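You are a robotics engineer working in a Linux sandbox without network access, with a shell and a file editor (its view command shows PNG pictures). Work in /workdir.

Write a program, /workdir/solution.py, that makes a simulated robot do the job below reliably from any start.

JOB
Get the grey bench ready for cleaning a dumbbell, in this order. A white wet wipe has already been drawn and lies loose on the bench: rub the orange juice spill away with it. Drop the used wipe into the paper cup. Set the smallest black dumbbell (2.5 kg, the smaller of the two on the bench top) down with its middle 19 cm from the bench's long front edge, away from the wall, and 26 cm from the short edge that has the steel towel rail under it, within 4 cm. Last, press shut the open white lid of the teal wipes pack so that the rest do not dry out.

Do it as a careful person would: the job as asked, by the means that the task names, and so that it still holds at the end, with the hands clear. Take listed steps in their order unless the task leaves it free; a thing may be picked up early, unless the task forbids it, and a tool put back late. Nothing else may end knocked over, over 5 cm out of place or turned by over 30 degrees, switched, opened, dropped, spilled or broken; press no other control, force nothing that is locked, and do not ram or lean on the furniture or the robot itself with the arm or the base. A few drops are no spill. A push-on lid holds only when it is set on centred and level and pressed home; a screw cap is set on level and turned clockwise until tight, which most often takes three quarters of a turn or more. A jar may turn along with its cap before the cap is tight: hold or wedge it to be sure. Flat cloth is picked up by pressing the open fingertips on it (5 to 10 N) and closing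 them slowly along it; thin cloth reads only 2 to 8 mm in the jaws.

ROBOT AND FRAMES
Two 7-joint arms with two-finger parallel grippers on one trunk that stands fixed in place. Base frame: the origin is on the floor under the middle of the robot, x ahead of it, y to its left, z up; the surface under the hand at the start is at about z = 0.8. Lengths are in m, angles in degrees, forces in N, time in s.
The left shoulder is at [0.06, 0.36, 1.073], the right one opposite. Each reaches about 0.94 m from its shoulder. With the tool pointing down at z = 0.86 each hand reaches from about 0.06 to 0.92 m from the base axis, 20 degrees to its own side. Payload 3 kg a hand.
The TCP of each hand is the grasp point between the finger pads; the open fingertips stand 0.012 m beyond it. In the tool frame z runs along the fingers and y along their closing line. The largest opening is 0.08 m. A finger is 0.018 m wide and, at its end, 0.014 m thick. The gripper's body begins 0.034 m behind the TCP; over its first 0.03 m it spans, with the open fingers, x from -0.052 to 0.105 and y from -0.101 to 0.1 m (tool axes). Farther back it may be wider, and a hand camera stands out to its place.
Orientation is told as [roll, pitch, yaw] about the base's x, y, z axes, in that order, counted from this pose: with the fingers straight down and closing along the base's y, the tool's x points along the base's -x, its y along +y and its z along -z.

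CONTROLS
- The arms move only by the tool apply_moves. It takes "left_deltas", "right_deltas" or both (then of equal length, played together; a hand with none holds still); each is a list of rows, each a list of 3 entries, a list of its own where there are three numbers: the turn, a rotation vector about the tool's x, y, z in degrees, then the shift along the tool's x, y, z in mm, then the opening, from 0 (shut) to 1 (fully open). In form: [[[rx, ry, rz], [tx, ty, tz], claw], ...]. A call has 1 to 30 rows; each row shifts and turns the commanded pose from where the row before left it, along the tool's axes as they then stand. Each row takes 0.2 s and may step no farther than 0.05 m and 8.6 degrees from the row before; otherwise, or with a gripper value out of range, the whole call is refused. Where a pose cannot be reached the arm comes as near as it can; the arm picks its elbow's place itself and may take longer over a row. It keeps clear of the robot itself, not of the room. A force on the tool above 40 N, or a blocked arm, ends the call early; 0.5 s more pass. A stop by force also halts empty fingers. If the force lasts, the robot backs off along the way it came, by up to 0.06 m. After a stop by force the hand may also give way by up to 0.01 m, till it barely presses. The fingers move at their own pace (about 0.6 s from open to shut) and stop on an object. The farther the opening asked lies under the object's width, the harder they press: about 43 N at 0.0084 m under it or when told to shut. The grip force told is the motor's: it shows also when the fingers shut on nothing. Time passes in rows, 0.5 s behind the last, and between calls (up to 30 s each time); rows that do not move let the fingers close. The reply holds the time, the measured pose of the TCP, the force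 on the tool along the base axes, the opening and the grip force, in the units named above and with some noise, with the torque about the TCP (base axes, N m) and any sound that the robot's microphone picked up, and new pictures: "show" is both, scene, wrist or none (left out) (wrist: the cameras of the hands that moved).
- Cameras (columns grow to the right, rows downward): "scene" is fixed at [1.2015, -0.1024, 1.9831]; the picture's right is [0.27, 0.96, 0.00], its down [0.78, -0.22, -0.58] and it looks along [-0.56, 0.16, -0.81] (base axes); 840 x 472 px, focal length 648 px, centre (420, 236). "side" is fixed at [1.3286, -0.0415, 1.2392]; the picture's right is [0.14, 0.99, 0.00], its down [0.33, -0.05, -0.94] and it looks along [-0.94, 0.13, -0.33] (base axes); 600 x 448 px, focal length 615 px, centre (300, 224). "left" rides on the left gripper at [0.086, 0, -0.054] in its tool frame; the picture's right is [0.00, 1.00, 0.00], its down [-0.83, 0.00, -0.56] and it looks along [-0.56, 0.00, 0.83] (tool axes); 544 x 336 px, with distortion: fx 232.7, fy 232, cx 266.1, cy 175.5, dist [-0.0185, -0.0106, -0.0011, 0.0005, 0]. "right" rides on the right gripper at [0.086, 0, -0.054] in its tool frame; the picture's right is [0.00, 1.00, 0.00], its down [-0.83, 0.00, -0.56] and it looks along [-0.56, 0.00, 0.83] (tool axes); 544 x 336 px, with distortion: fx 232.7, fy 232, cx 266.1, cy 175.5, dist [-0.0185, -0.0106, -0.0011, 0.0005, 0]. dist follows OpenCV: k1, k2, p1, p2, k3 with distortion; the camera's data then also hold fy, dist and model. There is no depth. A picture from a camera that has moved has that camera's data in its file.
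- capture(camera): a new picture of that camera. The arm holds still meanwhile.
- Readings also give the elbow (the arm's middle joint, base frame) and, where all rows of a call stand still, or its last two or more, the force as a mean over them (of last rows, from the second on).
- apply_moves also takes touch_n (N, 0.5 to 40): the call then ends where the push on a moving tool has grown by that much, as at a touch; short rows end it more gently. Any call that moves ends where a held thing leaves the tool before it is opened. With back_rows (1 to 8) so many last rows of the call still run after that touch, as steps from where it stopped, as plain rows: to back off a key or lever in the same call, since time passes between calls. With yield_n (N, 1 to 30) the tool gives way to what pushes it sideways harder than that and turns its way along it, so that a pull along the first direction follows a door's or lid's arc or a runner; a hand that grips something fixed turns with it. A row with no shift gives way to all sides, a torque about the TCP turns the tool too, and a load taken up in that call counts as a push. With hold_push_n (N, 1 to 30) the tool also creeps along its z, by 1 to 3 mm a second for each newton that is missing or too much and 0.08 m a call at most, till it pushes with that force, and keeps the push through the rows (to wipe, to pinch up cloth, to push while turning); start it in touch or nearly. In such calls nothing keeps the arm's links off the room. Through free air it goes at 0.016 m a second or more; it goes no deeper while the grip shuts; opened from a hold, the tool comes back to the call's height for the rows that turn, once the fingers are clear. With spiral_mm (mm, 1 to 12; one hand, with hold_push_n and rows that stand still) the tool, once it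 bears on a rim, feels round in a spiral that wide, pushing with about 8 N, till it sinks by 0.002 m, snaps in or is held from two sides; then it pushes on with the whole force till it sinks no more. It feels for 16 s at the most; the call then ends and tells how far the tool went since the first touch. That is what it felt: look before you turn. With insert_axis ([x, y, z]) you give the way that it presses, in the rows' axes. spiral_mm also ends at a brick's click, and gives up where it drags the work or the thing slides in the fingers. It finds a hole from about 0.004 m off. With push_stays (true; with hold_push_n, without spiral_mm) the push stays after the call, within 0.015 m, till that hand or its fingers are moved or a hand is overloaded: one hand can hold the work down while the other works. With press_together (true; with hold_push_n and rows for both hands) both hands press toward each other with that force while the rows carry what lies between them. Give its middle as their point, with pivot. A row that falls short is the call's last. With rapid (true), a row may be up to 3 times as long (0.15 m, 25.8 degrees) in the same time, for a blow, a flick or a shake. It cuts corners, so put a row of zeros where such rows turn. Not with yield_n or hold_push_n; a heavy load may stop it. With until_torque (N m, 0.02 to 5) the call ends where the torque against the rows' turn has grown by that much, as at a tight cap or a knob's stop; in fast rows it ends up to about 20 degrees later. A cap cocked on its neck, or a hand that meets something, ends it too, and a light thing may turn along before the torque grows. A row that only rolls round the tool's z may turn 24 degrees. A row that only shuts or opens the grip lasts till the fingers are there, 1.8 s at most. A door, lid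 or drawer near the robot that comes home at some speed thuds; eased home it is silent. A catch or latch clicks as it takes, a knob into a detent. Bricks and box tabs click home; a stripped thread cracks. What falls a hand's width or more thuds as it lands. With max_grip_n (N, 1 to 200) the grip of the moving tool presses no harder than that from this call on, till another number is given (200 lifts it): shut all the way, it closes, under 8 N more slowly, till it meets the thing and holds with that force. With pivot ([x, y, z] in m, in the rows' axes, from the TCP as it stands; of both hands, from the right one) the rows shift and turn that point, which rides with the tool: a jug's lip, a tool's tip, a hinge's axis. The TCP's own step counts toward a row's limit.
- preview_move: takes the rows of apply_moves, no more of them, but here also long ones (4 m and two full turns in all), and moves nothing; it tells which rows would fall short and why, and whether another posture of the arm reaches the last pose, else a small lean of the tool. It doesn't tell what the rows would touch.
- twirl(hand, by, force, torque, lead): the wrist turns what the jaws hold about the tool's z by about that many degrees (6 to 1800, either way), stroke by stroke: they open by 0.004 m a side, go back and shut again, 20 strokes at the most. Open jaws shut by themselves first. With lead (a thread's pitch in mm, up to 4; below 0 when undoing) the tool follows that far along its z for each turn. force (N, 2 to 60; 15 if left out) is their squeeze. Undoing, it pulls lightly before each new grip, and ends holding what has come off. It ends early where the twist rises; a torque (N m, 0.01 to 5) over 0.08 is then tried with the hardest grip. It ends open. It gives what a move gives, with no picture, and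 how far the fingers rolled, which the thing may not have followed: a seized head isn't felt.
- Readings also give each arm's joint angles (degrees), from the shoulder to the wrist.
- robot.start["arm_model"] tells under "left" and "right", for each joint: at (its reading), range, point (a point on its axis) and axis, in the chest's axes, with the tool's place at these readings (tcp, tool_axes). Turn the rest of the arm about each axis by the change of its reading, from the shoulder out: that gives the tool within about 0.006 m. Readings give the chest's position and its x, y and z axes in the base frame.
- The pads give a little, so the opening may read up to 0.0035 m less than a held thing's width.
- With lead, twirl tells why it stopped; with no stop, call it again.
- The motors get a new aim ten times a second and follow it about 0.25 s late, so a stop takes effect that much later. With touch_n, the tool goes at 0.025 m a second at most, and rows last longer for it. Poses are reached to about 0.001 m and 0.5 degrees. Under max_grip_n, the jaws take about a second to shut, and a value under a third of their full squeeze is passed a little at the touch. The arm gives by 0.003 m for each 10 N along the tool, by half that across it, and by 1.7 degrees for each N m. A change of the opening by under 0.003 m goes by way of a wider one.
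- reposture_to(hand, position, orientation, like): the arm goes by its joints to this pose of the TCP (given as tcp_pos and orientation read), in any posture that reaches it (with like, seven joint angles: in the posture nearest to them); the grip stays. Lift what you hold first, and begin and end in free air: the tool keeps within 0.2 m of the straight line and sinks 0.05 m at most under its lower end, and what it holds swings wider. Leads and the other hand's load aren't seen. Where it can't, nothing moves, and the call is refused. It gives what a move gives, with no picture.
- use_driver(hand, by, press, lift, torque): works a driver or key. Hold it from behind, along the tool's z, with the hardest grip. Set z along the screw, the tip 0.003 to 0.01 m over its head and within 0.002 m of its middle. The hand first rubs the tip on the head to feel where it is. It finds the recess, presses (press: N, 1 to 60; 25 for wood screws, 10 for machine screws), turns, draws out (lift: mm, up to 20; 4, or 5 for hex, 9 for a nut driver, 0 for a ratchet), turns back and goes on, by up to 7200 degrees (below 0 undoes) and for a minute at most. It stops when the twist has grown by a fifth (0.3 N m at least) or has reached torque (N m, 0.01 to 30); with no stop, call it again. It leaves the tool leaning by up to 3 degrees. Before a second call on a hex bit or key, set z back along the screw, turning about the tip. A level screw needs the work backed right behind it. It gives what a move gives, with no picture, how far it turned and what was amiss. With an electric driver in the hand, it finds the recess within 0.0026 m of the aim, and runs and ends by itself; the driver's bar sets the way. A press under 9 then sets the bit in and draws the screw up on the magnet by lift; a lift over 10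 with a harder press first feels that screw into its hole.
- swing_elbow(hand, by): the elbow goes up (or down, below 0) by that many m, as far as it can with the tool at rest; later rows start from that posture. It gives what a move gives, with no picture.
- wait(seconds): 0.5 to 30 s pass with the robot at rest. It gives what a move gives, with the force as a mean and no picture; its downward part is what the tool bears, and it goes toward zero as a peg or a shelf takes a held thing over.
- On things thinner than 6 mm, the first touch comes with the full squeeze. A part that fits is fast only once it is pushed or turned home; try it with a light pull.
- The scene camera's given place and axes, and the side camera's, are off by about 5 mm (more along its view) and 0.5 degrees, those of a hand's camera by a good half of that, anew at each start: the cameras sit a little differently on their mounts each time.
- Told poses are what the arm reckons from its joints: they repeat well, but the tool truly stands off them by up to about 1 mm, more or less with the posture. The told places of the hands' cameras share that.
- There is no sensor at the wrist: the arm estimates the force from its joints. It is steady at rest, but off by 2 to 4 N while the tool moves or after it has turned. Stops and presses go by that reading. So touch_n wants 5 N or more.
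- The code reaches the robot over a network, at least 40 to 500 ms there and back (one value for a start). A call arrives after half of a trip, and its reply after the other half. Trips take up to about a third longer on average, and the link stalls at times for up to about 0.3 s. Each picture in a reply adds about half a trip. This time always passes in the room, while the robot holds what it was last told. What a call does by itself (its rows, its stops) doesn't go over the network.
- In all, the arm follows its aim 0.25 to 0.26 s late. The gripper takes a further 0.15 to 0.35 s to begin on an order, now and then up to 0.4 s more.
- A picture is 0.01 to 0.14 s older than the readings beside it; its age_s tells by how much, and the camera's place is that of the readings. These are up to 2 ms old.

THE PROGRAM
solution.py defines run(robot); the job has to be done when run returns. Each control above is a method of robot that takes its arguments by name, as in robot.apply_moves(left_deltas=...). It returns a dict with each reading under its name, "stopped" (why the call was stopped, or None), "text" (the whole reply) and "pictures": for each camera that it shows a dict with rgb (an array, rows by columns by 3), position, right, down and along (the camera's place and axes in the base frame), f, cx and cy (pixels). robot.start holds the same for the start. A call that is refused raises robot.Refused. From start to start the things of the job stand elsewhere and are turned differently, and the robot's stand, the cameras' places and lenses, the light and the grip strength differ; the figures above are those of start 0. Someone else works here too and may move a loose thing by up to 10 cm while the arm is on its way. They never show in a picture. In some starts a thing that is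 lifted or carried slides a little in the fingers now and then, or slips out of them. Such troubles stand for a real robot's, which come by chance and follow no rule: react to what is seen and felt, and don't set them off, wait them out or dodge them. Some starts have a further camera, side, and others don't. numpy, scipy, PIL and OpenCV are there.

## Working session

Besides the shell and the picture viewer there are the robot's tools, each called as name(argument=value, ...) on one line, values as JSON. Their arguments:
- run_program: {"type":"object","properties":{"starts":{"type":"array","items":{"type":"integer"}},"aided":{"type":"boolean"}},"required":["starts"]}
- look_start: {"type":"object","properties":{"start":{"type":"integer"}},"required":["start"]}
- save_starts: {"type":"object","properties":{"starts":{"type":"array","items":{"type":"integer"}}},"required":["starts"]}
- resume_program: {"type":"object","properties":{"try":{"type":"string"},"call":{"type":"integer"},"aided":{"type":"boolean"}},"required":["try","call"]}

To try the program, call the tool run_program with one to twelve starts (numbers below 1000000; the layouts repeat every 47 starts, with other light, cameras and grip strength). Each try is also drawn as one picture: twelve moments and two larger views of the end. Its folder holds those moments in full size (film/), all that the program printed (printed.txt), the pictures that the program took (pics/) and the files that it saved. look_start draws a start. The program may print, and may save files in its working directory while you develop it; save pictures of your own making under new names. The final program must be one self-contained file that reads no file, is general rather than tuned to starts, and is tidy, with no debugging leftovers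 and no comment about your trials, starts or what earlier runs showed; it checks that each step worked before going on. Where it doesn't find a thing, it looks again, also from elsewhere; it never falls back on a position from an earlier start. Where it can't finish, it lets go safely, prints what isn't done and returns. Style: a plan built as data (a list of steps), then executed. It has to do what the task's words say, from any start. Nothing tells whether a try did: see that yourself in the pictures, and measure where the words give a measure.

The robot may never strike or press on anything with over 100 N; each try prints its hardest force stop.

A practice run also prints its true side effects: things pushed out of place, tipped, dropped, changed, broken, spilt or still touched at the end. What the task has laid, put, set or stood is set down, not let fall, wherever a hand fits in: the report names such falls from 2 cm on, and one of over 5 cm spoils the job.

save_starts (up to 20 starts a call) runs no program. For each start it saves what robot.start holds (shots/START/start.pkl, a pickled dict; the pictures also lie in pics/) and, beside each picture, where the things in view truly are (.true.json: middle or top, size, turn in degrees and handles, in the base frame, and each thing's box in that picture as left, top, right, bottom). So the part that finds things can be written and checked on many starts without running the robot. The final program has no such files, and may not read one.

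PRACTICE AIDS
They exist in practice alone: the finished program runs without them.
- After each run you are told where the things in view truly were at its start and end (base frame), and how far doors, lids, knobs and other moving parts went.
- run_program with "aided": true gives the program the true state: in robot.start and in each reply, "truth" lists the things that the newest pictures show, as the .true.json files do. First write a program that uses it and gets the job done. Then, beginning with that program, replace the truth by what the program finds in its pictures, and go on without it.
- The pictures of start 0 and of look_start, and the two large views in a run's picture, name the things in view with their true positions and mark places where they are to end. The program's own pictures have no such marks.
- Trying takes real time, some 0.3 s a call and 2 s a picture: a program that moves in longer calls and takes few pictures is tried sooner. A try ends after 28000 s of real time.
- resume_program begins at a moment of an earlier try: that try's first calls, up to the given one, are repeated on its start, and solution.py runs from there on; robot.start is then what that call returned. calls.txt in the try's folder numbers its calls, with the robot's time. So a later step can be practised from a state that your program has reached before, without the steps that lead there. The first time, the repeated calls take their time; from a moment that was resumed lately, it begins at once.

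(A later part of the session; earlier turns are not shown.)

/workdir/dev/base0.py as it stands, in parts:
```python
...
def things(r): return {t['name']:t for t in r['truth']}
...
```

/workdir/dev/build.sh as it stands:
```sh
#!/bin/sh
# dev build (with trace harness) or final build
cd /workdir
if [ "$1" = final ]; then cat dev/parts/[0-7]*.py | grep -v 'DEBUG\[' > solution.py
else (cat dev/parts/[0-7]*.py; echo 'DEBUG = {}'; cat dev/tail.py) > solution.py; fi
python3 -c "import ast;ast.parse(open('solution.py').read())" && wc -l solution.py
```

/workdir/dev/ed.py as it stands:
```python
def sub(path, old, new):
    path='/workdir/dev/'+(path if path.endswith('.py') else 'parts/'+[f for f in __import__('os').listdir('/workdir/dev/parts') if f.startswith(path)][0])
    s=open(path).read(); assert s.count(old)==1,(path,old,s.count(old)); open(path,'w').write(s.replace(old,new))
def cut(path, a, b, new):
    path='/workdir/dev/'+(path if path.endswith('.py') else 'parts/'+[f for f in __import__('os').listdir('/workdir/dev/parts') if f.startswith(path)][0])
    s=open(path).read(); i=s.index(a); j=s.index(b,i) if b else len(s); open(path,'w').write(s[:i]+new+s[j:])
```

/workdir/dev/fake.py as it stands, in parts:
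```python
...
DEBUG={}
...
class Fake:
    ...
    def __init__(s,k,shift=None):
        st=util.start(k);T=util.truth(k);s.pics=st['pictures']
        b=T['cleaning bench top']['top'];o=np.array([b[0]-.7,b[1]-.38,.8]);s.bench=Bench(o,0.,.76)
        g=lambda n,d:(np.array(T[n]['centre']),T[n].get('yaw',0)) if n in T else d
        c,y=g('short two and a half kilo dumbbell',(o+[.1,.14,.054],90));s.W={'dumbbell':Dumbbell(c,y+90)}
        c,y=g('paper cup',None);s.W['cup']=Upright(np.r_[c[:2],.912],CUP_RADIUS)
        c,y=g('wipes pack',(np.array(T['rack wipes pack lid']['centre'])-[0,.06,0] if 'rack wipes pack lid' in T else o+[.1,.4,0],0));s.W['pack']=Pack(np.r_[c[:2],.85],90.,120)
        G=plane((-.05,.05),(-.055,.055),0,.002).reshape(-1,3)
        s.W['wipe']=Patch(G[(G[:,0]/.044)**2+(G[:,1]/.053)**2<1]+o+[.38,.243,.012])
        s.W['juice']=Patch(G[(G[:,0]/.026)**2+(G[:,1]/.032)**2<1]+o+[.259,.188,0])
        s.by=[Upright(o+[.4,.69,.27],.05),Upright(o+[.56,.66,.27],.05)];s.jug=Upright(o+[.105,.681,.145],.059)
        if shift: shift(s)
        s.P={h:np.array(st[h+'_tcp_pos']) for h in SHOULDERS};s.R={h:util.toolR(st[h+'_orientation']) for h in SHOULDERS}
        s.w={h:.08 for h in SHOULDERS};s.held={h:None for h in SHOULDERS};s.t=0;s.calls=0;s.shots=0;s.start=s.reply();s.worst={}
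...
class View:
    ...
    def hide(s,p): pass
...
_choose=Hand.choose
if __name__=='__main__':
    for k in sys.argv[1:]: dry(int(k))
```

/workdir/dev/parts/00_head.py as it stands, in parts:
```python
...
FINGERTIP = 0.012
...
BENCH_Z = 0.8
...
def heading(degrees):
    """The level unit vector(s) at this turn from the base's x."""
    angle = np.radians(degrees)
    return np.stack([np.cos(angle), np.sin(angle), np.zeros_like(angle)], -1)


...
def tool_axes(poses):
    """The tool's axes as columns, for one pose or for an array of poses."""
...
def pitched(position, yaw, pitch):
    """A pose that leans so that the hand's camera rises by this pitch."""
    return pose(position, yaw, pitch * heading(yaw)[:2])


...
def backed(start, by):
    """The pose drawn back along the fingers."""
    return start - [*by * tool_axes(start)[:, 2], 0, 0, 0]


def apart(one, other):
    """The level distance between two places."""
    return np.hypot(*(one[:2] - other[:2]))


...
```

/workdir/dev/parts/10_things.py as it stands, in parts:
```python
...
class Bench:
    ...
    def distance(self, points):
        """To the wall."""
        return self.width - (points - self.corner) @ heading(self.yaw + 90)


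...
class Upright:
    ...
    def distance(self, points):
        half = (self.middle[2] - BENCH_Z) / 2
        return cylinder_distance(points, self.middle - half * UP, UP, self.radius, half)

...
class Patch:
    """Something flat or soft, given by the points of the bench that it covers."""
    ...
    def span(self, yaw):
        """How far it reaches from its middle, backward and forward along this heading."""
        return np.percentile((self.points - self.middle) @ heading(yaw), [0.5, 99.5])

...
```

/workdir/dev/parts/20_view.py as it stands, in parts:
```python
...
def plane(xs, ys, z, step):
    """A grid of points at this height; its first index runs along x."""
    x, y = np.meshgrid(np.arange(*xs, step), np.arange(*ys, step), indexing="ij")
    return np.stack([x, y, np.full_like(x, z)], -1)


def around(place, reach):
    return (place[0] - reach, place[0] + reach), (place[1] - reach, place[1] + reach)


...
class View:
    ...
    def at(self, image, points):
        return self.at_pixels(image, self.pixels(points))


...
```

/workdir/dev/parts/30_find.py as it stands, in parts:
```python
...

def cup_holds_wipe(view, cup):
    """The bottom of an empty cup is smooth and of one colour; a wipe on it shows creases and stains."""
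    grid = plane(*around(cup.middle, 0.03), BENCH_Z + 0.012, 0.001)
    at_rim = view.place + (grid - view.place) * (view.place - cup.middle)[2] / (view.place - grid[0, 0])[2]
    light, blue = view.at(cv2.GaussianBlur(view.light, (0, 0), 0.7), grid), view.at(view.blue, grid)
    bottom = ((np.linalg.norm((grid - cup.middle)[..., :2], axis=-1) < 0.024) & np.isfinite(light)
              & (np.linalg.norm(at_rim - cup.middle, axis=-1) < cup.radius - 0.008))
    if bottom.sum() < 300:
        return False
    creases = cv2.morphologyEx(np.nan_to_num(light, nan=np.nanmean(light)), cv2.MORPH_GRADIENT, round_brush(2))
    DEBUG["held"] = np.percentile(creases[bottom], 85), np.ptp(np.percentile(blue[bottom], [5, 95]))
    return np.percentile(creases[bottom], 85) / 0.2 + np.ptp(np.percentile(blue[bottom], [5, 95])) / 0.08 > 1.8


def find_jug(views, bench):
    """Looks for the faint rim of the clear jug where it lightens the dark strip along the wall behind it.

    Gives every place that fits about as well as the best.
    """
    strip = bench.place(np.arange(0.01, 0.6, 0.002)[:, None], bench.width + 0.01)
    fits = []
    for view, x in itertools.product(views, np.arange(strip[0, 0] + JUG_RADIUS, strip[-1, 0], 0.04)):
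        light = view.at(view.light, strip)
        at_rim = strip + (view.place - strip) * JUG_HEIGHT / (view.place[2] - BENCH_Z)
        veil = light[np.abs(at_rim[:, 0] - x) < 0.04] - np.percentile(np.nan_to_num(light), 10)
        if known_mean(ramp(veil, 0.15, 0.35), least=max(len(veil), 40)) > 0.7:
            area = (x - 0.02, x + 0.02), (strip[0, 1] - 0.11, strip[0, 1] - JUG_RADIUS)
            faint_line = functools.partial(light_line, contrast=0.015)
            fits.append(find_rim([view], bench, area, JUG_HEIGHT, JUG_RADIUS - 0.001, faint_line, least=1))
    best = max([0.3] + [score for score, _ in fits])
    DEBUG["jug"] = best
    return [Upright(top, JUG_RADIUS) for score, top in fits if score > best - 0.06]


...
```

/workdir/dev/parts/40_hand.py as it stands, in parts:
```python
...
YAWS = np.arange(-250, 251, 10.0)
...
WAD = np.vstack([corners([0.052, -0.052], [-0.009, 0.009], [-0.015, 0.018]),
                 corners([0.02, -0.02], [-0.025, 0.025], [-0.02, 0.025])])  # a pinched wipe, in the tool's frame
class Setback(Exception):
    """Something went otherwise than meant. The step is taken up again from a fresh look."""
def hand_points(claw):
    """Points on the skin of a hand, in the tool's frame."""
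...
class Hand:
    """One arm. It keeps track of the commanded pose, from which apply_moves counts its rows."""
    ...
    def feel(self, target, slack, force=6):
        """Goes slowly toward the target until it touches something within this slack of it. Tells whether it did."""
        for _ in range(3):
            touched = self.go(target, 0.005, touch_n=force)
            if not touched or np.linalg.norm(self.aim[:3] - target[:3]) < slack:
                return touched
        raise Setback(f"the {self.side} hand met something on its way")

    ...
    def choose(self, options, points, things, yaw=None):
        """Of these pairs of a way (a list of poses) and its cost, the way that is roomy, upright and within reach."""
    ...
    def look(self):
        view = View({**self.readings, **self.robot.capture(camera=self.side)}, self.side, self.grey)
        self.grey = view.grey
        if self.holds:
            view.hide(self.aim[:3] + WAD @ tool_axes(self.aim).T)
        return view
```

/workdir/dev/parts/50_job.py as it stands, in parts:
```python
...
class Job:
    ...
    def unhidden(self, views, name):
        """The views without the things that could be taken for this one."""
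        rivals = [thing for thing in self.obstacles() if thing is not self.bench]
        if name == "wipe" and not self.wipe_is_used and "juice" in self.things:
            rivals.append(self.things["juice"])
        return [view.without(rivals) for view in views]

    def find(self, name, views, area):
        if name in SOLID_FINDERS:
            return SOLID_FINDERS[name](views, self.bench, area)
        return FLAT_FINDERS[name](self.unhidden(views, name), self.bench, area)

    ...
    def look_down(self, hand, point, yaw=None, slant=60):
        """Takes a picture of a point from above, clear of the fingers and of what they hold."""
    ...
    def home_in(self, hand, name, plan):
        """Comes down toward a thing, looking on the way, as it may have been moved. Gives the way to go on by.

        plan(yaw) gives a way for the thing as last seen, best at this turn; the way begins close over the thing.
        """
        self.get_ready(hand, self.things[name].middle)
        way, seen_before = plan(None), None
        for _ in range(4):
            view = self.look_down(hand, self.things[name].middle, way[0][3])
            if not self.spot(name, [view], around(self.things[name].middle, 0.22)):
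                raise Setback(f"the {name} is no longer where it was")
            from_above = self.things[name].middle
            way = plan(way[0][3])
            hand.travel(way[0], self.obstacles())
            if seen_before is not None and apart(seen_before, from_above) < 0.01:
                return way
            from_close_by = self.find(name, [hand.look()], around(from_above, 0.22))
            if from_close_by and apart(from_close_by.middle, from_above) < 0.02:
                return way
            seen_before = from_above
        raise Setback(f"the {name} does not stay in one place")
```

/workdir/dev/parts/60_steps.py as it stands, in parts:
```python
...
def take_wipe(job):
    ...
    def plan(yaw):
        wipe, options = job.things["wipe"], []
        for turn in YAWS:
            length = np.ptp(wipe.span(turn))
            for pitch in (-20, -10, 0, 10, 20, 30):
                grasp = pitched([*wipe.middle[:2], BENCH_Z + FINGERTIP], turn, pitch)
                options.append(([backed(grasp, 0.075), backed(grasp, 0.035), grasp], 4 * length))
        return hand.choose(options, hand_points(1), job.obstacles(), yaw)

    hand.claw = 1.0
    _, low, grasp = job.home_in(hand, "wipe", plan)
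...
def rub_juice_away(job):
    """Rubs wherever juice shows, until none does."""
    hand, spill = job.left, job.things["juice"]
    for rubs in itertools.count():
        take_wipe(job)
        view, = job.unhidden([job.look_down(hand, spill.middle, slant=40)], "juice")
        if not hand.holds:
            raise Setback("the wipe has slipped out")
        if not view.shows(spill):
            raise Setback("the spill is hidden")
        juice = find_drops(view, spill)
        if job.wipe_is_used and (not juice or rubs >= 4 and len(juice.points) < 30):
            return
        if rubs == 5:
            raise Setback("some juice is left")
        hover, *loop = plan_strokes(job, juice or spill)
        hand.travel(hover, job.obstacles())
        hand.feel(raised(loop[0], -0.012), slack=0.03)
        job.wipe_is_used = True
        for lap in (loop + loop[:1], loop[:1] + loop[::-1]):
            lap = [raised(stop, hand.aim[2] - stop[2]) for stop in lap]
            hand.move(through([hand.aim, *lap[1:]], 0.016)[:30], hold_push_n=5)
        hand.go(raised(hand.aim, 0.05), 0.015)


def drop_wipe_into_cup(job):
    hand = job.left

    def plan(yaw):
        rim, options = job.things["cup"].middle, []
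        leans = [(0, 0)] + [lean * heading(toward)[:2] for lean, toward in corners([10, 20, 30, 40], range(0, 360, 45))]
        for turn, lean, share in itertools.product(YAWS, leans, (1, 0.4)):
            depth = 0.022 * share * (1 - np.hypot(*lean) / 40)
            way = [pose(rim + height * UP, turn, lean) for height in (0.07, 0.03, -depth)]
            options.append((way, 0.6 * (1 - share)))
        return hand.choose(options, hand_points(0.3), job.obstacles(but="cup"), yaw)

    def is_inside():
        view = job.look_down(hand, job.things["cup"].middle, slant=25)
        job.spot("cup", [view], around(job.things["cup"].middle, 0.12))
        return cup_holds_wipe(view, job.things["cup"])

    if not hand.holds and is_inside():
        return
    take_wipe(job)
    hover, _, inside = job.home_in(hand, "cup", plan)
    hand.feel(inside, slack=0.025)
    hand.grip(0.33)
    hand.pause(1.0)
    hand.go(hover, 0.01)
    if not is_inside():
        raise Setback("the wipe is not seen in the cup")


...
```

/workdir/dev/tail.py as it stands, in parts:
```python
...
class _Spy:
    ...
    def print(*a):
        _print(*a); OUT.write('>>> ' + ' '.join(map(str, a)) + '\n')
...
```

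```bash
cd /workdir && python3 - <<'EOF'
import sys; sys.path.insert(0,'dev')
from ed import *
cut('30','def cup_holds_wipe(','def find_jug(','''def cup_holds_wipe(view, cup):
    """The bottom of an empty cup is smooth and of one colour; a wipe on it shows creases and stains."""
    grid = plane(*around(cup.middle, 0.03), BENCH_Z + 0.012, 0.001)
    at_rim = view.place + (grid - view.place) * (view.place - cup.middle)[2] / (view.place - grid[0, 0])[2]
    light, blue = view.at(cv2.GaussianBlur(view.light, (0, 0), 0.7), grid), view.at(view.blue, grid)
    bottom = ((np.linalg.norm((grid - cup.middle)[..., :2], axis=-1) < 0.019) & np.isfinite(light)
              & (np.linalg.norm(at_rim - cup.middle, axis=-1) < cup.radius - 0.008))
    if bottom.sum() < 200:
        return False
    light = np.nan_to_num(light, nan=np.nanmean(light))
    creases = np.percentile(np.abs(light - cv2.GaussianBlur(light, (0, 0), 4))[bottom], 70)
    stains = np.ptp(np.percentile(blue[bottom], [5, 95]))
    DEBUG["held"] = creases, stains
    return creases / 0.04 + stains / 0.075 > 2


''')
sub('40','''        self.grey = view.grey
        if self.holds:
            view.hide(self.aim[:3] + WAD @ tool_axes(self.aim).T)
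        return view''','''        self.grey = view.grey
        return view''')
sub('60','''        view, = job.unhidden([job.look_down(hand, spill.middle, slant=40)], "juice")
''','''        view, = job.unhidden([job.look_down(hand, spill.middle, slant=40)], "juice")
        view.hide(hand.aim[:3] + WAD @ tool_axes(hand.aim).T)
''')
cut('50','''            if seen_before is not None and apart''','''        raise Setback(f"the {name} does not stay''','''            from_close_by = self.find(name, [hand.look()], around(from_above, 0.22))
            second_opinion = from_close_by.middle if from_close_by else seen_before
            if second_opinion is not None and apart(second_opinion, from_above) < 0.015:
                return way
            seen_before = from_above
''')
sub('60','''    hover, _, inside = job.home_in(hand, "cup", plan)
    hand.feel(inside, slack=0.025)
''','''    hover, _, inside = job.home_in(hand, "cup", plan)
    if not hand.holds:
        raise Setback("the wipe has slipped out")
    hand.feel(inside, slack=0.025)
    DEBUG["in"] = job.find("cup", [hand.look()], around(inside, 0.15))
''')
EOF
cat > /tmp/f3.py <<'EOF'
import sys; sys.argv=['x']
exec(open('dev/fake.py').read().split("if __name__")[0])
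rng=np.random.default_rng(0)
def options(wipe,pitches,shifts,claws=(1,)):
    out=[]
    for turn in YAWS:
        length=np.ptp(wipe.span(turn))
        for pitch in pitches:
            for a,b in shifts:
                g=pitched([*(wipe.middle+a*heading(turn)+b*heading(turn+90))[:2],BENCH_Z+FINGERTIP],turn,pitch)
                out.append(([backed(g,.075),backed(g,.035),g],4*length+30*np.hypot(a,b)))
    return out
cases=[]
for k in range(20):
    F=Fake(k);cup=F.W['cup']
    for t in range(3):
        p=cup.middle+rng.uniform(.06,.1)*heading(rng.uniform(0,360));p[2]=.812
        obs=[cup,F.W['pack'],F.W['dumbbell'],*F.by,F.jug,F.bench]
        if min(o.distance(p) for o in obs)<.015: continue
        G=plane((-.05,.05),(-.055,.055),0,.002).reshape(-1,3)
        cases.append((F,obs,Patch(G[(G[:,0]/.03)**2+(G[:,1]/.03)**2<1]+p)))
for name,pit,sh,claw in [('now',(-20,-10,0,10,20,30),[(0,0)],1),('p40',(-20,0,20,30,40),[(0,0)],1),('shift',(-20,0,20,35),[(0,0),(.018,0)],1),('shift2',(-20,0,20,35),[(0,0),(.018,0),(-.018,0),(0,.018),(0,-.018)],1),('narrow',(-20,0,20,35),[(0,0),(.018,0)],.6)]:
    bad=0;t=time.process_time()
    for F,obs,w in cases:
        h=Hand(F,'left',F.start)
        try: h.choose(options(w,pit,sh),hand_points(claw),obs)
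        except Setback: bad+=1
    print(name,bad,len(cases),round((time.process_time()-t)/len(cases),1))
EOF
python3 /tmp/f3.py
```

```text
now 43 56 0.1
p40 44 56 0.1
shift 40 56 0.2
shift2 31 56 0.4
narrow 38 56 0.2
```

```bash
cd /workdir && python3 - <<'EOF'
import sys; sys.path.insert(0,'dev')
from ed import *
cut('60','''        wipe, options = job.things["wipe"], []''','''        return hand.choose(options, hand_points(1)''','''        wipe, options = job.things["wipe"], []
        spots = [wipe.middle] + [wipe.middle + 0.6 * wipe.span(way)[1] * heading(way) for way in range(0, 360, 45)]
        for turn in YAWS:
            length = np.ptp(wipe.span(turn))
            for spot, pitch in itertools.product(spots, (-20, -10, 0, 10, 20, 35)):
                grasp = pitched([*spot[:2], BENCH_Z + FINGERTIP], turn, pitch)
                way = np.linspace(backed(grasp, 0.075), grasp, 3)
                options.append((way, 4 * length + 40 * apart(spot, wipe.middle)))
''')
EOF
sh dev/build.sh && python3 dev/fake.py $(seq 0 19) 2>&1 | cut -c1-200
```

```text
1355 solution.py
0 t=104 calls=50 shots=19 cpu=2 take_w[0 0 0 g30] plan_s[-20 0 0 g24] drop_w[-20 0 0 g30] place_[111 -3 8 g30] shut_l[-90 0 0 g24] {}
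1 t=104 calls=51 shots=19 cpu=3 take_w[0 0 0 g30] plan_s[-190 15 -3 g17] drop_w[-100 0 0 g30] place_[7 9 1 g30] shut_l[-100 0 0 g27] {'pack': 16}
2 t=97 calls=50 shots=19 cpu=2 take_w[0 0 0 g30] plan_s[-10 28 -5 g27] drop_w[-10 0 0 g30] place_[106 -2 9 g30] shut_l[-90 12 -0 g27] {}
3 t=99 calls=52 shots=19 cpu=2 take_w[0 0 0 g30] plan_s[-20 14 -5 g28] drop_w[20 0 0 g30] place_[80 2 9 g30] shut_l[-90 0 0 g30] {}
4 t=102 calls=50 shots=19 cpu=2 take_w[0 0 0 g30] plan_s[-150 0 0 g21] drop_w[-100 0 0 g30] place_[111 -3 8 g30] shut_l[-90 -0 -12 g26] {}
5 t=101 calls=50 shots=19 cpu=2 take_w[0 0 0 g30] plan_s[-170 15 3 g21] drop_w[-60 0 0 g30] place_[98 -1 9 g30] shut_l[-90 -0 -12 g24] {}
6 t=103 calls=50 shots=19 cpu=2 take_w[10 0 0 g30] plan_s[-140 0 0 g30] drop_w[-120 0 0 g30] place_[120 -4 8 g30] shut_l[-90 -0 -12 g24] {}
7 t=103 calls=51 shots=19 cpu=3 take_w[0 0 0 g30] plan_s[0 15 0 g29] drop_w[60 -0 -20 g20] place_[103 -2 9 g30] shut_l[-90 0 0 g24] {'bottle': 5}
8 t=106 calls=53 shots=19 cpu=3 take_w[0 0 0 g30] plan_s[-190 0 0 g30] drop_w[0 -0 -10 g30] place_[85 1 9 g30] shut_l[-90 0 0 g24] {}
9 t=101 calls=51 shots=19 cpu=3 take_w[0 0 0 g30] plan_s[-180 15 0 g27] drop_w[-120 -7 7 g30] place_[52 6 7 g30] shut_l[-60 12 -0 g28] {}
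10 t=100 calls=51 shots=19 cpu=3 take_w[0 0 0 g30] plan_s[-140 11 10 g21] drop_w[-80 0 0 g30] place_[5 9 1 g30] shut_l[-90 -0 -12 g29] {'dumbbell': 17}
11 t=97 calls=50 shots=19 cpu=2 take_w[0 0 0 g30] plan_s[0 0 0 g24] drop_w[0 0 0 g30] place_[88 0 9 g30] shut_l[-90 -0 -12 g24] {}
12 t=96 calls=50 shots=19 cpu=3 take_w[-20 0 0 g20] plan_s[-50 18 -21 g24] drop_w[-50 0 0 g30] place_[68 3 8 g30] shut_l[-90 -0 -12 g24] {}
13 t=103 calls=50 shots=19 cpu=3 take_w[0 0 0 g30] plan_s[-10 28 -5 g22] drop_w[-10 0 10 g30] place_[85 1 9 g30] shut_l[-90 12 -0 g27] {}
14 t=96 calls=50 shots=19 cpu=2 take_w[-30 0 0 g30] plan_s[-10 15 -3 g21] drop_w[-10 0 0 g30] place_[101 -2 9 g30] shut_l[-90 0 0 g24] {'dumbbell': 20}
15 t=103 calls=50 shots=19 cpu=3 take_w[0 0 0 g30] plan_s[-10 28 -5 g15] drop_w[-10 0 10 g30] place_[92 -0 9 g28] shut_l[-90 0 0 g30] {'dumbbell': 14}
16 t=102 calls=50 shots=19 cpu=2 take_w[0 -10 0 g28] plan_s[-130 0 0 g30] drop_w[-130 0 0 g30] place_[120 -4 8 g30] shut_l[-90 -0 -12 g28] {}
17 t=103 calls=50 shots=19 cpu=2 take_w[0 0 0 g30] plan_s[-150 0 0 g24] drop_w[-110 0 0 g30] place_[110 -3 8 g30] shut_l[-90 -0 -12 g25] {}
18 t=99 calls=50 shots=19 cpu=3 take_w[0 0 0 g30] plan_s[-20 0 0 g29] drop_w[90 7 7 g22] place_[95 -1 9 g30] shut_l[-80 -0 -12 g19] {'cup': 19}
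19 t=102 calls=51 shots=19 cpu=3 take_w[20 0 0 g30] plan_s[-160 14 5 g30] drop_w[-120 0 0 g30] place_[15 9 2 g30] shut_l[-90 -0 -12 g24] {}
```

run_program(starts=[101,112,102,58,113,103,47,106], aided=true)

```text
start 101: the program ran to its end; ended at 158 s after 104 calls; force stops 0; side effects: none; picture: runs/014_start101/film.png
truly, at the start (base frame, m): drawn wet wipe middle [0.755, -0.006, 0.812], its own corners [[0.722, -0.017, 0.811], [0.765, -0.044, 0.804], [0.787, 0.042, 0.8], [0.703, 0.021, 0.8]], 25% lying open; paper cup middle [0.774, 0.346, 0.856], turned 161.0 degrees; short two and a half kilo dumbbell middle [0.475, -0.142, 0.854], turned 13.0 degrees; cleaning bench top top [1.07, 0.14, 0.8], turned -90.0 degrees; rack wipes pack lid middle [0.456, 0.22, 0.88], turned to 120.1 degrees (shut 0.0, open 150.0); measuring jug middle [0.49, 0.445, 0.872], turned 0.0 degrees; sports drink bottle middle [0.77, 0.45, 0.917], turned 0.0 degrees; wet wipe middle [0.457, 0.16, 0.834], its own corners [[0.377, 0.178, 0.833], [0.377, 0.142, 0.834], [0.537, 0.142, 0.834], [0.537, 0.178, 0.833]], 40% lying open; spray bottle trigger middle [0.93, 0.383, 1.025], turned to -0.0 degrees (shut 0.0, open 20.0); wipes pack middle [0.456, 0.16, 0.823], turned -90.0 degrees
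truly, at the end (base frame, m): drawn wet wipe middle [0.775, 0.348, 0.813], its own corners [[0.754, 0.325, 0.818], [0.804, 0.341, 0.811], [0.767, 0.367, 0.806], [0.78, 0.324, 0.805]], 9% lying open; paper cup middle [0.776, 0.341, 0.856], turned 166.0 degrees; short two and a half kilo dumbbell middle [0.622, -0.055, 0.854], turned 99.0 degrees; cleaning bench top top [1.07, 0.14, 0.8], turned -90.0 degrees; rack wipes pack lid middle [0.456, 0.159, 0.855], turned to -0.0 degrees (shut 0.0, open 150.0); measuring jug middle [0.49, 0.445, 0.872], turned 0.0 degrees; sports drink bottle middle [0.77, 0.45, 0.917], turned 0.0 degrees; spray bottle trigger middle [0.93, 0.383, 1.025], turned to -0.0 degrees (shut 0.0, open 20.0); wet wipe middle [0.457, 0.16, 0.834], its own corners [[0.377, 0.178, 0.833], [0.377, 0.142, 0.834], [0.537, 0.142, 0.834], [0.537, 0.178, 0.833]], 40% lying open; wipes pack middle [0.456, 0.16, 0.823], turned -90.0 degrees
truly, parts that move: rack wipes pack lid turns from 0 (shut) to 150 (open) degrees: 120.1 at the start, -0 to 120.1 on the way, -0 at the end; spray bottle trigger turns from 0 (shut) to 20 (open) degrees: -0 at the start, -0 to -0 on the way, -0 at the end; left bench drawer slides from 0 (shut) to 360 (open) mm: 0 at the start, 0 to 0 on the way, 0 at the end
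Done: look over the bench
Done: rub the juice away
Done: drop the wipe into the cup
Done: set the small dumbbell in its place
Done: press the lid shut
Done: see that the dumbbell has stayed in its place
Done: take the hands away

start 112: the program ran to its end; ended at 202 s after 122 calls; force stops 1, the hardest at 40 N; side effects: none; picture: runs/014_start112/film.png
truly, at the start (base frame, m): drawn wet wipe middle [0.705, 0.094, 0.812], its own corners [[0.672, 0.083, 0.811], [0.715, 0.056, 0.804], [0.737, 0.142, 0.8], [0.653, 0.121, 0.8]], 25% lying open; paper cup middle [0.505, 0.421, 0.856], turned 8.0 degrees; short two and a half kilo dumbbell middle [0.391, 0.032, 0.854], turned -174.0 degrees; cleaning bench top top [1.02, 0.24, 0.8], turned -90.0 degrees; rack wipes pack lid middle [0.44, 0.359, 0.88], turned to 120.1 degrees (shut 0.0, open 150.0); measuring jug middle [0.44, 0.545, 0.872], turned 0.0 degrees; wet wipe middle [0.441, 0.299, 0.834], its own corners [[0.361, 0.317, 0.833], [0.361, 0.281, 0.834], [0.521, 0.281, 0.834], [0.521, 0.317, 0.833]], 43% lying open; wipes pack middle [0.44, 0.299, 0.823], turned -90.0 degrees; sports drink bottle middle [0.72, 0.55, 0.917], turned 0.0 degrees
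truly, at the end (base frame, m): drawn wet wipe middle [0.507, 0.42, 0.814], its own corners [[0.503, 0.449, 0.814], [0.486, 0.401, 0.817], [0.519, 0.393, 0.839], [0.527, 0.438, 0.807]], 10% lying open; paper cup middle [0.506, 0.421, 0.856], turned 8.0 degrees; short two and a half kilo dumbbell middle [0.575, 0.056, 0.854], turned -175.0 degrees; cleaning bench top top [1.02, 0.24, 0.8], turned -90.0 degrees; rack wipes pack lid middle [0.44, 0.298, 0.855], turned to -0.0 degrees (shut 0.0, open 150.0); spray bottle trigger middle [0.88, 0.483, 1.025], turned to -0.0 degrees (shut 0.0, open 20.0); wet wipe middle [0.441, 0.299, 0.834], its own corners [[0.361, 0.317, 0.833], [0.361, 0.281, 0.834], [0.521, 0.281, 0.834], [0.521, 0.317, 0.833]], 43% lying open; wipes pack middle [0.44, 0.299, 0.823], turned -90.0 degrees; sports drink bottle middle [0.72, 0.55, 0.917], turned 0.0 degrees; measuring jug middle [0.44, 0.545, 0.872], turned 0.0 degrees
truly, parts that move: rack wipes pack lid turns from 0 (shut) to 150 (open) degrees: 120.1 at the start, -0 to 120.1 on the way, -0 at the end; spray bottle trigger turns from 0 (shut) to 20 (open) degrees: -0 at the start, -0 to -0 on the way, -0 at the end; left bench drawer slides from 0 (shut) to 360 (open) mm: 0 at the start, 0 to 0 on the way, 0 at the end; middle bench drawer slides from 0 (shut) to 360 (open) mm: 0 at the start, 0 to 0 on the way, 0 at the end
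Done: look over the bench
Done: rub the juice away
Done: drop the wipe into the cup
While trying to set the small dumbbell in its place: the right arm stopped in row 10 (right hand): the force on the tool passed its limit at 40 N (the readings are from after the stop); the commanded pose is now the measured one.
Done: set the small dumbbell in its place
Done: press the lid shut
Done: see that the dumbbell has stayed in its place
Done: take the hands away

start 102: the program ran to its end; ended at 211 s after 123 calls; force stops 0; side effects: none; picture: runs/014_start102/film.png
truly, at the start (base frame, m): drawn wet wipe middle [0.755, -0.006, 0.812], its own corners [[0.722, -0.017, 0.811], [0.765, -0.044, 0.804], [0.787, 0.042, 0.8], [0.703, 0.021, 0.8]], 25% lying open; paper cup middle [0.66, 0.384, 0.856], turned -116.0 degrees; short two and a half kilo dumbbell middle [0.474, -0.1, 0.854], turned 175.0 degrees; cleaning bench top top [1.07, 0.14, 0.8], turned -90.0 degrees; rack wipes pack lid middle [0.468, 0.22, 0.88], turned to 120.1 degrees (shut 0.0, open 150.0); measuring jug middle [0.49, 0.445, 0.872], turned 0.0 degrees; wet wipe middle [0.469, 0.16, 0.834], its own corners [[0.389, 0.178, 0.833], [0.389, 0.142, 0.834], [0.549, 0.142, 0.834], [0.549, 0.178, 0.833]], 40% lying open; wipes pack middle [0.468, 0.16, 0.823], turned -90.0 degrees; sports drink bottle middle [0.77, 0.45, 0.917], turned 0.0 degrees
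truly, at the end (base frame, m): drawn wet wipe middle [0.662, 0.384, 0.813], its own corners [[0.631, 0.381, 0.823], [0.672, 0.383, 0.805], [0.681, 0.397, 0.844], [0.633, 0.39, 0.808]], 9% lying open; paper cup middle [0.66, 0.384, 0.856], turned -116.0 degrees; short two and a half kilo dumbbell middle [0.63, -0.046, 0.854], turned 179.0 degrees; cleaning bench top top [1.07, 0.14, 0.8], turned -90.0 degrees; rack wipes pack lid middle [0.468, 0.159, 0.855], turned to -0.0 degrees (shut 0.0, open 150.0); measuring jug middle [0.49, 0.445, 0.872], turned 0.0 degrees; sports drink bottle middle [0.77, 0.45, 0.917], turned 0.0 degrees; spray bottle trigger middle [0.93, 0.383, 1.025], turned to -0.0 degrees (shut 0.0, open 20.0); wet wipe middle [0.469, 0.16, 0.834], its own corners [[0.389, 0.178, 0.833], [0.389, 0.142, 0.834], [0.549, 0.142, 0.834], [0.549, 0.178, 0.833]], 40% lying open; wipes pack middle [0.468, 0.16, 0.823], turned -90.0 degrees
truly, parts that move: rack wipes pack lid turns from 0 (shut) to 150 (open) degrees: 120.1 at the start, -0 to 120.1 on the way, -0 at the end; spray bottle trigger turns from 0 (shut) to 20 (open) degrees: -0 at the start, -0 to -0 on the way, -0 at the end; left bench drawer slides from 0 (shut) to 360 (open) mm: 0 at the start, 0 to 0 on the way, 0 at the end
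Done: look over the bench
Done: rub the juice away
Done: drop the wipe into the cup
While trying to set the small dumbbell in its place: the dumbbell is no longer where it was.
Done: set the small dumbbell in its place
Done: press the lid shut
Done: see that the dumbbell has stayed in its place
Done: take the hands away

start 58: the program ran to its end; ended at 158 s after 102 calls; force stops 0; side effects: none; picture: runs/014_start58/film.png
truly, at the start (base frame, m): drawn wet wipe middle [0.755, -0.006, 0.812], its own corners [[0.722, -0.017, 0.811], [0.765, -0.044, 0.804], [0.787, 0.042, 0.8], [0.703, 0.021, 0.8]], 25% lying open; paper cup middle [0.713, 0.208, 0.856], turned 178.0 degrees; short two and a half kilo dumbbell middle [0.427, -0.098, 0.854], turned 178.0 degrees; cleaning bench top top [1.07, 0.14, 0.8], turned -90.0 degrees; rack wipes pack lid middle [0.49, 0.269, 0.88], turned to 120.1 degrees (shut 0.0, open 150.0); measuring jug middle [0.49, 0.445, 0.872], turned 0.0 degrees; wet wipe middle [0.491, 0.209, 0.834], its own corners [[0.411, 0.227, 0.833], [0.411, 0.191, 0.834], [0.571, 0.191, 0.834], [0.57, 0.227, 0.833]], 40% lying open; wipes pack middle [0.49, 0.209, 0.823], turned -90.0 degrees; sports drink bottle middle [0.77, 0.45, 0.917], turned 0.0 degrees
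truly, at the end (base frame, m): drawn wet wipe middle [0.718, 0.207, 0.815], its own corners [[0.688, 0.202, 0.815], [0.728, 0.182, 0.824], [0.74, 0.211, 0.808], [0.685, 0.21, 0.805]], 10% lying open; paper cup middle [0.713, 0.208, 0.856], turned 178.0 degrees; short two and a half kilo dumbbell middle [0.631, -0.047, 0.854], turned 178.0 degrees; cleaning bench top top [1.07, 0.14, 0.8], turned -90.0 degrees; rack wipes pack lid middle [0.49, 0.208, 0.855], turned to -0.0 degrees (shut 0.0, open 150.0); measuring jug middle [0.49, 0.445, 0.872], turned 0.0 degrees; sports drink bottle middle [0.77, 0.45, 0.917], turned 0.0 degrees; wet wipe middle [0.491, 0.209, 0.834], its own corners [[0.411, 0.227, 0.833], [0.411, 0.191, 0.834], [0.571, 0.191, 0.834], [0.571, 0.227, 0.833]], 40% lying open; spray bottle trigger middle [0.93, 0.383, 1.025], turned to -0.0 degrees (shut 0.0, open 20.0); wipes pack middle [0.49, 0.209, 0.823], turned -90.0 degrees
truly, parts that move: rack wipes pack lid turns from 0 (shut) to 150 (open) degrees: 120.1 at the start, -0 to 120.1 on the way, -0 at the end; spray bottle trigger turns from 0 (shut) to 20 (open) degrees: -0 at the start, -0 to -0 on the way, -0 at the end; left bench drawer slides from 0 (shut) to 360 (open) mm: 0 at the start, 0 to 0 on the way, 0 at the end
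Done: look over the bench
Done: rub the juice away
Done: drop the wipe into the cup
Done: set the small dumbbell in its place
Done: press the lid shut
Done: see that the dumbbell has stayed in its place
Done: take the hands away

start 113: the program ran to its end; ended at 150 s after 105 calls; force stops 0; side effects: none; picture: runs/014_start113/film.png
truly, at the start (base frame, m): drawn wet wipe middle [0.705, -0.006, 0.812], its own corners [[0.672, -0.017, 0.811], [0.715, -0.044, 0.804], [0.737, 0.042, 0.8], [0.653, 0.021, 0.8]], 25% lying open; paper cup middle [0.77, 0.124, 0.856], turned 6.0 degrees; short two and a half kilo dumbbell middle [0.402, -0.081, 0.854], turned 105.0 degrees; cleaning bench top top [1.02, 0.14, 0.8], turned -90.0 degrees; rack wipes pack lid middle [0.44, 0.275, 0.88], turned to 120.1 degrees (shut 0.0, open 150.0); measuring jug middle [0.44, 0.445, 0.872], turned 0.0 degrees; wet wipe middle [0.441, 0.215, 0.834], its own corners [[0.361, 0.233, 0.833], [0.361, 0.197, 0.834], [0.521, 0.197, 0.834], [0.521, 0.233, 0.833]], 40% lying open; wipes pack middle [0.44, 0.215, 0.823], turned -90.0 degrees; sports drink bottle middle [0.72, 0.45, 0.917], turned 0.0 degrees
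truly, at the end (base frame, m): drawn wet wipe middle [0.77, 0.122, 0.813], its own corners [[0.744, 0.12, 0.824], [0.771, 0.115, 0.805], [0.788, 0.152, 0.847], [0.744, 0.134, 0.81]], 9% lying open; paper cup middle [0.77, 0.124, 0.856], turned 6.0 degrees; short two and a half kilo dumbbell middle [0.581, -0.051, 0.854], turned 105.0 degrees; cleaning bench top top [1.02, 0.14, 0.8], turned -90.0 degrees; rack wipes pack lid middle [0.44, 0.214, 0.855], turned to -0.0 degrees (shut 0.0, open 150.0); spray bottle trigger middle [0.88, 0.383, 1.025], turned to -0.0 degrees (shut 0.0, open 20.0); sports drink bottle middle [0.72, 0.45, 0.917], turned 0.0 degrees; measuring jug middle [0.44, 0.445, 0.872], turned 0.0 degrees; wet wipe middle [0.441, 0.215, 0.834], its own corners [[0.361, 0.233, 0.833], [0.361, 0.197, 0.834], [0.521, 0.197, 0.834], [0.521, 0.233, 0.833]], 40% lying open; wipes pack middle [0.44, 0.215, 0.823], turned -90.0 degrees; surface spray bottle middle [0.88, 0.42, 0.935], turned 90.0 degrees
truly, parts that move: rack wipes pack lid turns from 0 (shut) to 150 (open) degrees: 120.1 at the start, -0 to 120.1 on the way, -0 at the end; spray bottle trigger turns from 0 (shut) to 20 (open) degrees: -0 at the start, -0 to -0 on the way, -0 at the end; left bench drawer slides from 0 (shut) to 360 (open) mm: 0 at the start, 0 to 0 on the way, 0 at the end; middle bench drawer slides from 0 (shut) to 360 (open) mm: 0 at the start, 0 to 0 on the way, 0 at the end
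Done: look over the bench
Done: rub the juice away
Done: drop the wipe into the cup
Done: set the small dumbbell in its place
Done: press the lid shut
Done: see that the dumbbell has stayed in its place
Done: take the hands away

start 103: the program ran to its end; ended at 147 s after 99 calls; force stops 0; side effects: none; picture: runs/014_start103/film.png
truly, at the start (base frame, m): drawn wet wipe middle [0.705, -0.006, 0.812], its own corners [[0.672, -0.017, 0.811], [0.715, -0.044, 0.804], [0.737, 0.042, 0.8], [0.653, 0.021, 0.8]], 25% lying open; paper cup middle [0.828, 0.107, 0.856], turned -124.0 degrees; short two and a half kilo dumbbell middle [0.419, -0.12, 0.854], turned 142.0 degrees; cleaning bench top top [1.02, 0.14, 0.8], turned -90.0 degrees; rack wipes pack lid middle [0.405, 0.22, 0.88], turned to 120.1 degrees (shut 0.0, open 150.0); measuring jug middle [0.44, 0.445, 0.872], turned 0.0 degrees; sports drink bottle middle [0.72, 0.45, 0.917], turned 0.0 degrees; wet wipe middle [0.406, 0.16, 0.834], its own corners [[0.326, 0.178, 0.833], [0.326, 0.142, 0.834], [0.486, 0.142, 0.834], [0.486, 0.178, 0.833]], 40% lying open; wipes pack middle [0.405, 0.16, 0.823], turned -90.0 degrees; spray bottle trigger middle [0.88, 0.383, 1.025], turned to -0.0 degrees (shut 0.0, open 20.0)
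truly, at the end (base frame, m): drawn wet wipe middle [0.831, 0.104, 0.815], its own corners [[0.805, 0.093, 0.816], [0.847, 0.085, 0.82], [0.84, 0.127, 0.822], [0.802, 0.104, 0.816]], 8% lying open; paper cup middle [0.828, 0.107, 0.856], turned -124.0 degrees; short two and a half kilo dumbbell middle [0.583, -0.047, 0.854], turned 142.0 degrees; cleaning bench top top [1.02, 0.14, 0.8], turned -90.0 degrees; rack wipes pack lid middle [0.405, 0.159, 0.855], turned to -0.0 degrees (shut 0.0, open 150.0); spray bottle trigger middle [0.88, 0.383, 1.025], turned to -0.0 degrees (shut 0.0, open 20.0); sports drink bottle middle [0.72, 0.45, 0.917], turned 0.0 degrees; measuring jug middle [0.44, 0.445, 0.872], turned 0.0 degrees; wet wipe middle [0.406, 0.16, 0.834], its own corners [[0.326, 0.178, 0.833], [0.326, 0.142, 0.834], [0.486, 0.142, 0.834], [0.486, 0.178, 0.833]], 40% lying open; surface spray bottle middle [0.88, 0.42, 0.935], turned 90.0 degrees; wipes pack middle [0.405, 0.16, 0.823], turned -90.0 degrees
truly, parts that move: rack wipes pack lid turns from 0 (shut) to 150 (open) degrees: 120.1 at the start, -0 to 120.1 on the way, -0 at the end; spray bottle trigger turns from 0 (shut) to 20 (open) degrees: -0 at the start, -0 to -0 on the way, -0 at the end; left bench drawer slides from 0 (shut) to 360 (open) mm: 0 at the start, 0 to 0 on the way, 0 at the end
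Done: look over the bench
Done: rub the juice away
Done: drop the wipe into the cup
Done: set the small dumbbell in its place
Done: press the lid shut
Done: see that the dumbbell has stayed in its place
Done: take the hands away

start 47: the program ran to its end; ended at 149 s after 96 calls; force stops 0; side effects: none; picture: runs/014_start47/film.png
truly, at the start (base frame, m): drawn wet wipe middle [0.705, 0.044, 0.812], its own corners [[0.672, 0.033, 0.811], [0.715, 0.006, 0.804], [0.737, 0.092, 0.8], [0.653, 0.071, 0.8]], 25% lying open; paper cup middle [0.828, 0.201, 0.856], turned 13.0 degrees; short two and a half kilo dumbbell middle [0.39, -0.027, 0.854], turned -159.0 degrees; cleaning bench top top [1.02, 0.19, 0.8], turned -90.0 degrees; rack wipes pack lid middle [0.401, 0.27, 0.88], turned to 120.1 degrees (shut 0.0, open 150.0); sports drink bottle middle [0.72, 0.5, 0.917], turned 0.0 degrees; spray bottle trigger middle [0.88, 0.433, 1.025], turned to -0.0 degrees (shut 0.0, open 20.0); measuring jug middle [0.44, 0.495, 0.872], turned 0.0 degrees; wet wipe middle [0.402, 0.21, 0.834], its own corners [[0.322, 0.228, 0.833], [0.322, 0.192, 0.834], [0.482, 0.192, 0.834], [0.482, 0.228, 0.833]], 40% lying open; wipes pack middle [0.401, 0.21, 0.823], turned -90.0 degrees; surface spray bottle middle [0.88, 0.47, 0.935], turned 90.0 degrees
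truly, at the end (base frame, m): drawn wet wipe middle [0.832, 0.2, 0.816], its own corners [[0.802, 0.198, 0.815], [0.843, 0.177, 0.811], [0.849, 0.201, 0.839], [0.806, 0.218, 0.812]], 10% lying open; paper cup middle [0.828, 0.201, 0.856], turned 13.0 degrees; short two and a half kilo dumbbell middle [0.576, 0.002, 0.854], turned -159.0 degrees; cleaning bench top top [1.02, 0.19, 0.8], turned -90.0 degrees; rack wipes pack lid middle [0.401, 0.209, 0.855], turned to -0.0 degrees (shut 0.0, open 150.0); spray bottle trigger middle [0.88, 0.433, 1.025], turned to -0.0 degrees (shut 0.0, open 20.0); sports drink bottle middle [0.72, 0.5, 0.917], turned 0.0 degrees; measuring jug middle [0.44, 0.495, 0.872], turned 0.0 degrees; wet wipe middle [0.402, 0.21, 0.834], its own corners [[0.322, 0.228, 0.833], [0.322, 0.192, 0.834], [0.482, 0.192, 0.834], [0.482, 0.228, 0.833]], 40% lying open; wipes pack middle [0.401, 0.21, 0.823], turned -90.0 degrees
truly, parts that move: rack wipes pack lid turns from 0 (shut) to 150 (open) degrees: 120.1 at the start, -0 to 120.1 on the way, -0 at the end; spray bottle trigger turns from 0 (shut) to 20 (open) degrees: -0 at the start, -0 to -0 on the way, -0 at the end; left bench drawer slides from 0 (shut) to 360 (open) mm: 0 at the start, 0 to 0 on the way, 0 at the end
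Done: look over the bench
Done: rub the juice away
Done: drop the wipe into the cup
Done: set the small dumbbell in its place
Done: press the lid shut
Done: see that the dumbbell has stayed in its place
Done: take the hands away

start 106: the program ran to its end; ended at 164 s after 111 calls; force stops 0; side effects: none; picture: runs/014_start106/film.png
truly, at the start (base frame, m): drawn wet wipe middle [0.705, 0.044, 0.812], its own corners [[0.672, 0.033, 0.811], [0.715, 0.006, 0.804], [0.737, 0.092, 0.8], [0.653, 0.071, 0.8]], 25% lying open; paper cup middle [0.631, 0.169, 0.856], turned -83.0 degrees; short two and a half kilo dumbbell middle [0.397, -0.019, 0.854], turned 158.0 degrees; cleaning bench top top [1.02, 0.19, 0.8], turned -90.0 degrees; rack wipes pack lid middle [0.44, 0.308, 0.88], turned to 120.1 degrees (shut 0.0, open 150.0); wet wipe middle [0.441, 0.248, 0.834], its own corners [[0.361, 0.266, 0.833], [0.361, 0.23, 0.834], [0.521, 0.23, 0.834], [0.521, 0.266, 0.833]], 40% lying open; wipes pack middle [0.44, 0.248, 0.823], turned -90.0 degrees; measuring jug middle [0.44, 0.495, 0.872], turned 0.0 degrees; sports drink bottle middle [0.72, 0.5, 0.917], turned 0.0 degrees
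truly, at the end (base frame, m): drawn wet wipe middle [0.641, 0.167, 0.815], its own corners [[0.653, 0.153, 0.805], [0.658, 0.178, 0.822], [0.642, 0.196, 0.838], [0.629, 0.157, 0.805]], 10% lying open; paper cup middle [0.631, 0.169, 0.856], turned -83.0 degrees; short two and a half kilo dumbbell middle [0.583, 0.009, 0.854], turned 158.0 degrees; cleaning bench top top [1.02, 0.19, 0.8], turned -90.0 degrees; rack wipes pack lid middle [0.44, 0.247, 0.855], turned to -0.0 degrees (shut 0.0, open 150.0); spray bottle trigger middle [0.88, 0.433, 1.025], turned to -0.0 degrees (shut 0.0, open 20.0); sports drink bottle middle [0.72, 0.5, 0.917], turned 0.0 degrees; wet wipe middle [0.441, 0.248, 0.834], its own corners [[0.361, 0.266, 0.833], [0.361, 0.23, 0.834], [0.521, 0.23, 0.834], [0.521, 0.266, 0.833]], 40% lying open; measuring jug middle [0.44, 0.495, 0.872], turned 0.0 degrees; wipes pack middle [0.44, 0.248, 0.823], turned -90.0 degrees
truly, parts that move: rack wipes pack lid turns from 0 (shut) to 150 (open) degrees: 120.1 at the start, -0 to 120.1 on the way, -0 at the end; spray bottle trigger turns from 0 (shut) to 20 (open) degrees: -0 at the start, -0 to -0 on the way, -0 at the end; left bench drawer slides from 0 (shut) to 360 (open) mm: 0 at the start, 0 to 0 on the way, 0 at the end
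Done: look over the bench
Done: rub the juice away
Done: drop the wipe into the cup
Done: set the small dumbbell in its place
Done: press the lid shut
Done: see that the dumbbell has stayed in its place
Done: take the hands away
```

```bash
cd /workdir; for d in runs/014*; do echo $d $(grep -E 'home_in cup|drop_wipe_into_cup cup|held' $d/trace.txt | cut -c4-90 | tr '\n' ';'); done; grep -B14 -A3 'no longer where' runs/014_start102/trace.txt | sed 's/ey=.*J=\[[^]]*\]//' | cut -c1-200
```

```text
runs/014_start101 home_in cup [0.772 0.336] score=[0.725 0.511] err=[-0.002 -0.01 ];drop_wipe_into_cup cup None score=[0.347 0.17 ];held True [0.105 0.13 ];
runs/014_start102 home_in cup [0.656 0.381] score=[0.698 0.359] err=[-0.004 -0.003];drop_wipe_into_cup cup None score=[0.421 0.252];held True [0.145 0.208];
runs/014_start103 home_in cup [0.826 0.106] score=[0.642 0.473] err=[-0.002 -0.001];drop_wipe_into_cup cup None score=[0.508 0.385];held True [0.082 0.089];
runs/014_start106 home_in cup [0.633 0.171] score=[0.791 0.328] err=[0.002 0.002];drop_wipe_into_cup cup None score=[0.42 0.272];held True [0.123 0.205];
runs/014_start112 home_in cup [0.508 0.422] score=[0.616 0.301] err=[0.003 0.001];drop_wipe_into_cup cup None score=[0.471 0.334];held True [0.11 0.147];
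runs/014_start113 home_in cup [0.768 0.119] score=[0.701 0.418] err=[-0.002 -0.005];drop_wipe_into_cup cup None score=[0.386 0.297];held True [0.093 0.266];
runs/014_start47 home_in cup [0.823 0.198] score=[0.806 0.391] err=[-0.005 -0.003];drop_wipe_into_cup cup None score=[0.511 0.307];held True [0.106 0.229];
runs/014_start58 home_in cup [0.708 0.205] score=[0.737 0.431] err=[-0.005 -0.003];drop_wipe_into_cup cup None score=[0.396 0.265];held True [0.178 0.291];
   choose 255 -> [ 0.47  -0.067  1.046 90.     0.    10.   ] gap=0.129 cpu=0.0
58 t=105.5 right n=12 c=0.75  [ 0.47  -0.067  1.045 90.091  0.082 10.5  ] F=[1.8, -0.3, -0.5] w=0.0604   ''
59 capture right
   spot dumbbell [ 0.476 -0.104] yaw=85.4 score=[0.519 0.986] err=[ 0.002 -0.004]
   choose 156 -> [ 0.476 -0.104  0.929 85.406  0.721  8.971] gap=0.060 cpu=0.0
61 t=108.5 right n=4 c=0.75  [ 0.476 -0.105  0.928 85.284  0.97   9.352] F=[2.1, 1.4, 0.7] w=0.0604   ''
62 capture right
   home_in dumbbell None score=[0.121 0.674]
   choose 255 -> [ 0.476 -0.07   1.046 90.     0.    10.   ] gap=0.129 cpu=0.0
64 t=111.3 right n=4 c=0.75  [ 0.477 -0.071  1.045 89.9    0.017 10.   ] F=[2.5, -0.4, -0.2] w=0.0604   ''
65 capture right
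   notice_moves dumbbell [ 0.476 -0.003] yaw=88.8 score=[0.318 0.697] err=[0.006 0.154]
   spot dumbbell [ 0.476 -0.003] yaw=88.8 score=[0.318 0.697] err=[0.006 0.154]
   spot dumbbell None score=[0.054 0.721]
>>> While trying to set the small dumbbell in its place: the dumbbell is no longer where it was.
66 t=114.9 right n=8 c=0.1  [ 0.621 -0.1    1.139 29.8    0.26   0.149] F=[0.8, 0.5, -0.2] w=0.0073   ''
67 capture right
68 t=117.6 right n=6 c=0.1  [ 0.451 -0.12   1.131 -0.325 27.901  0.117] F=[2.5, 0.5, -1.0] w=0.0073   ''
```

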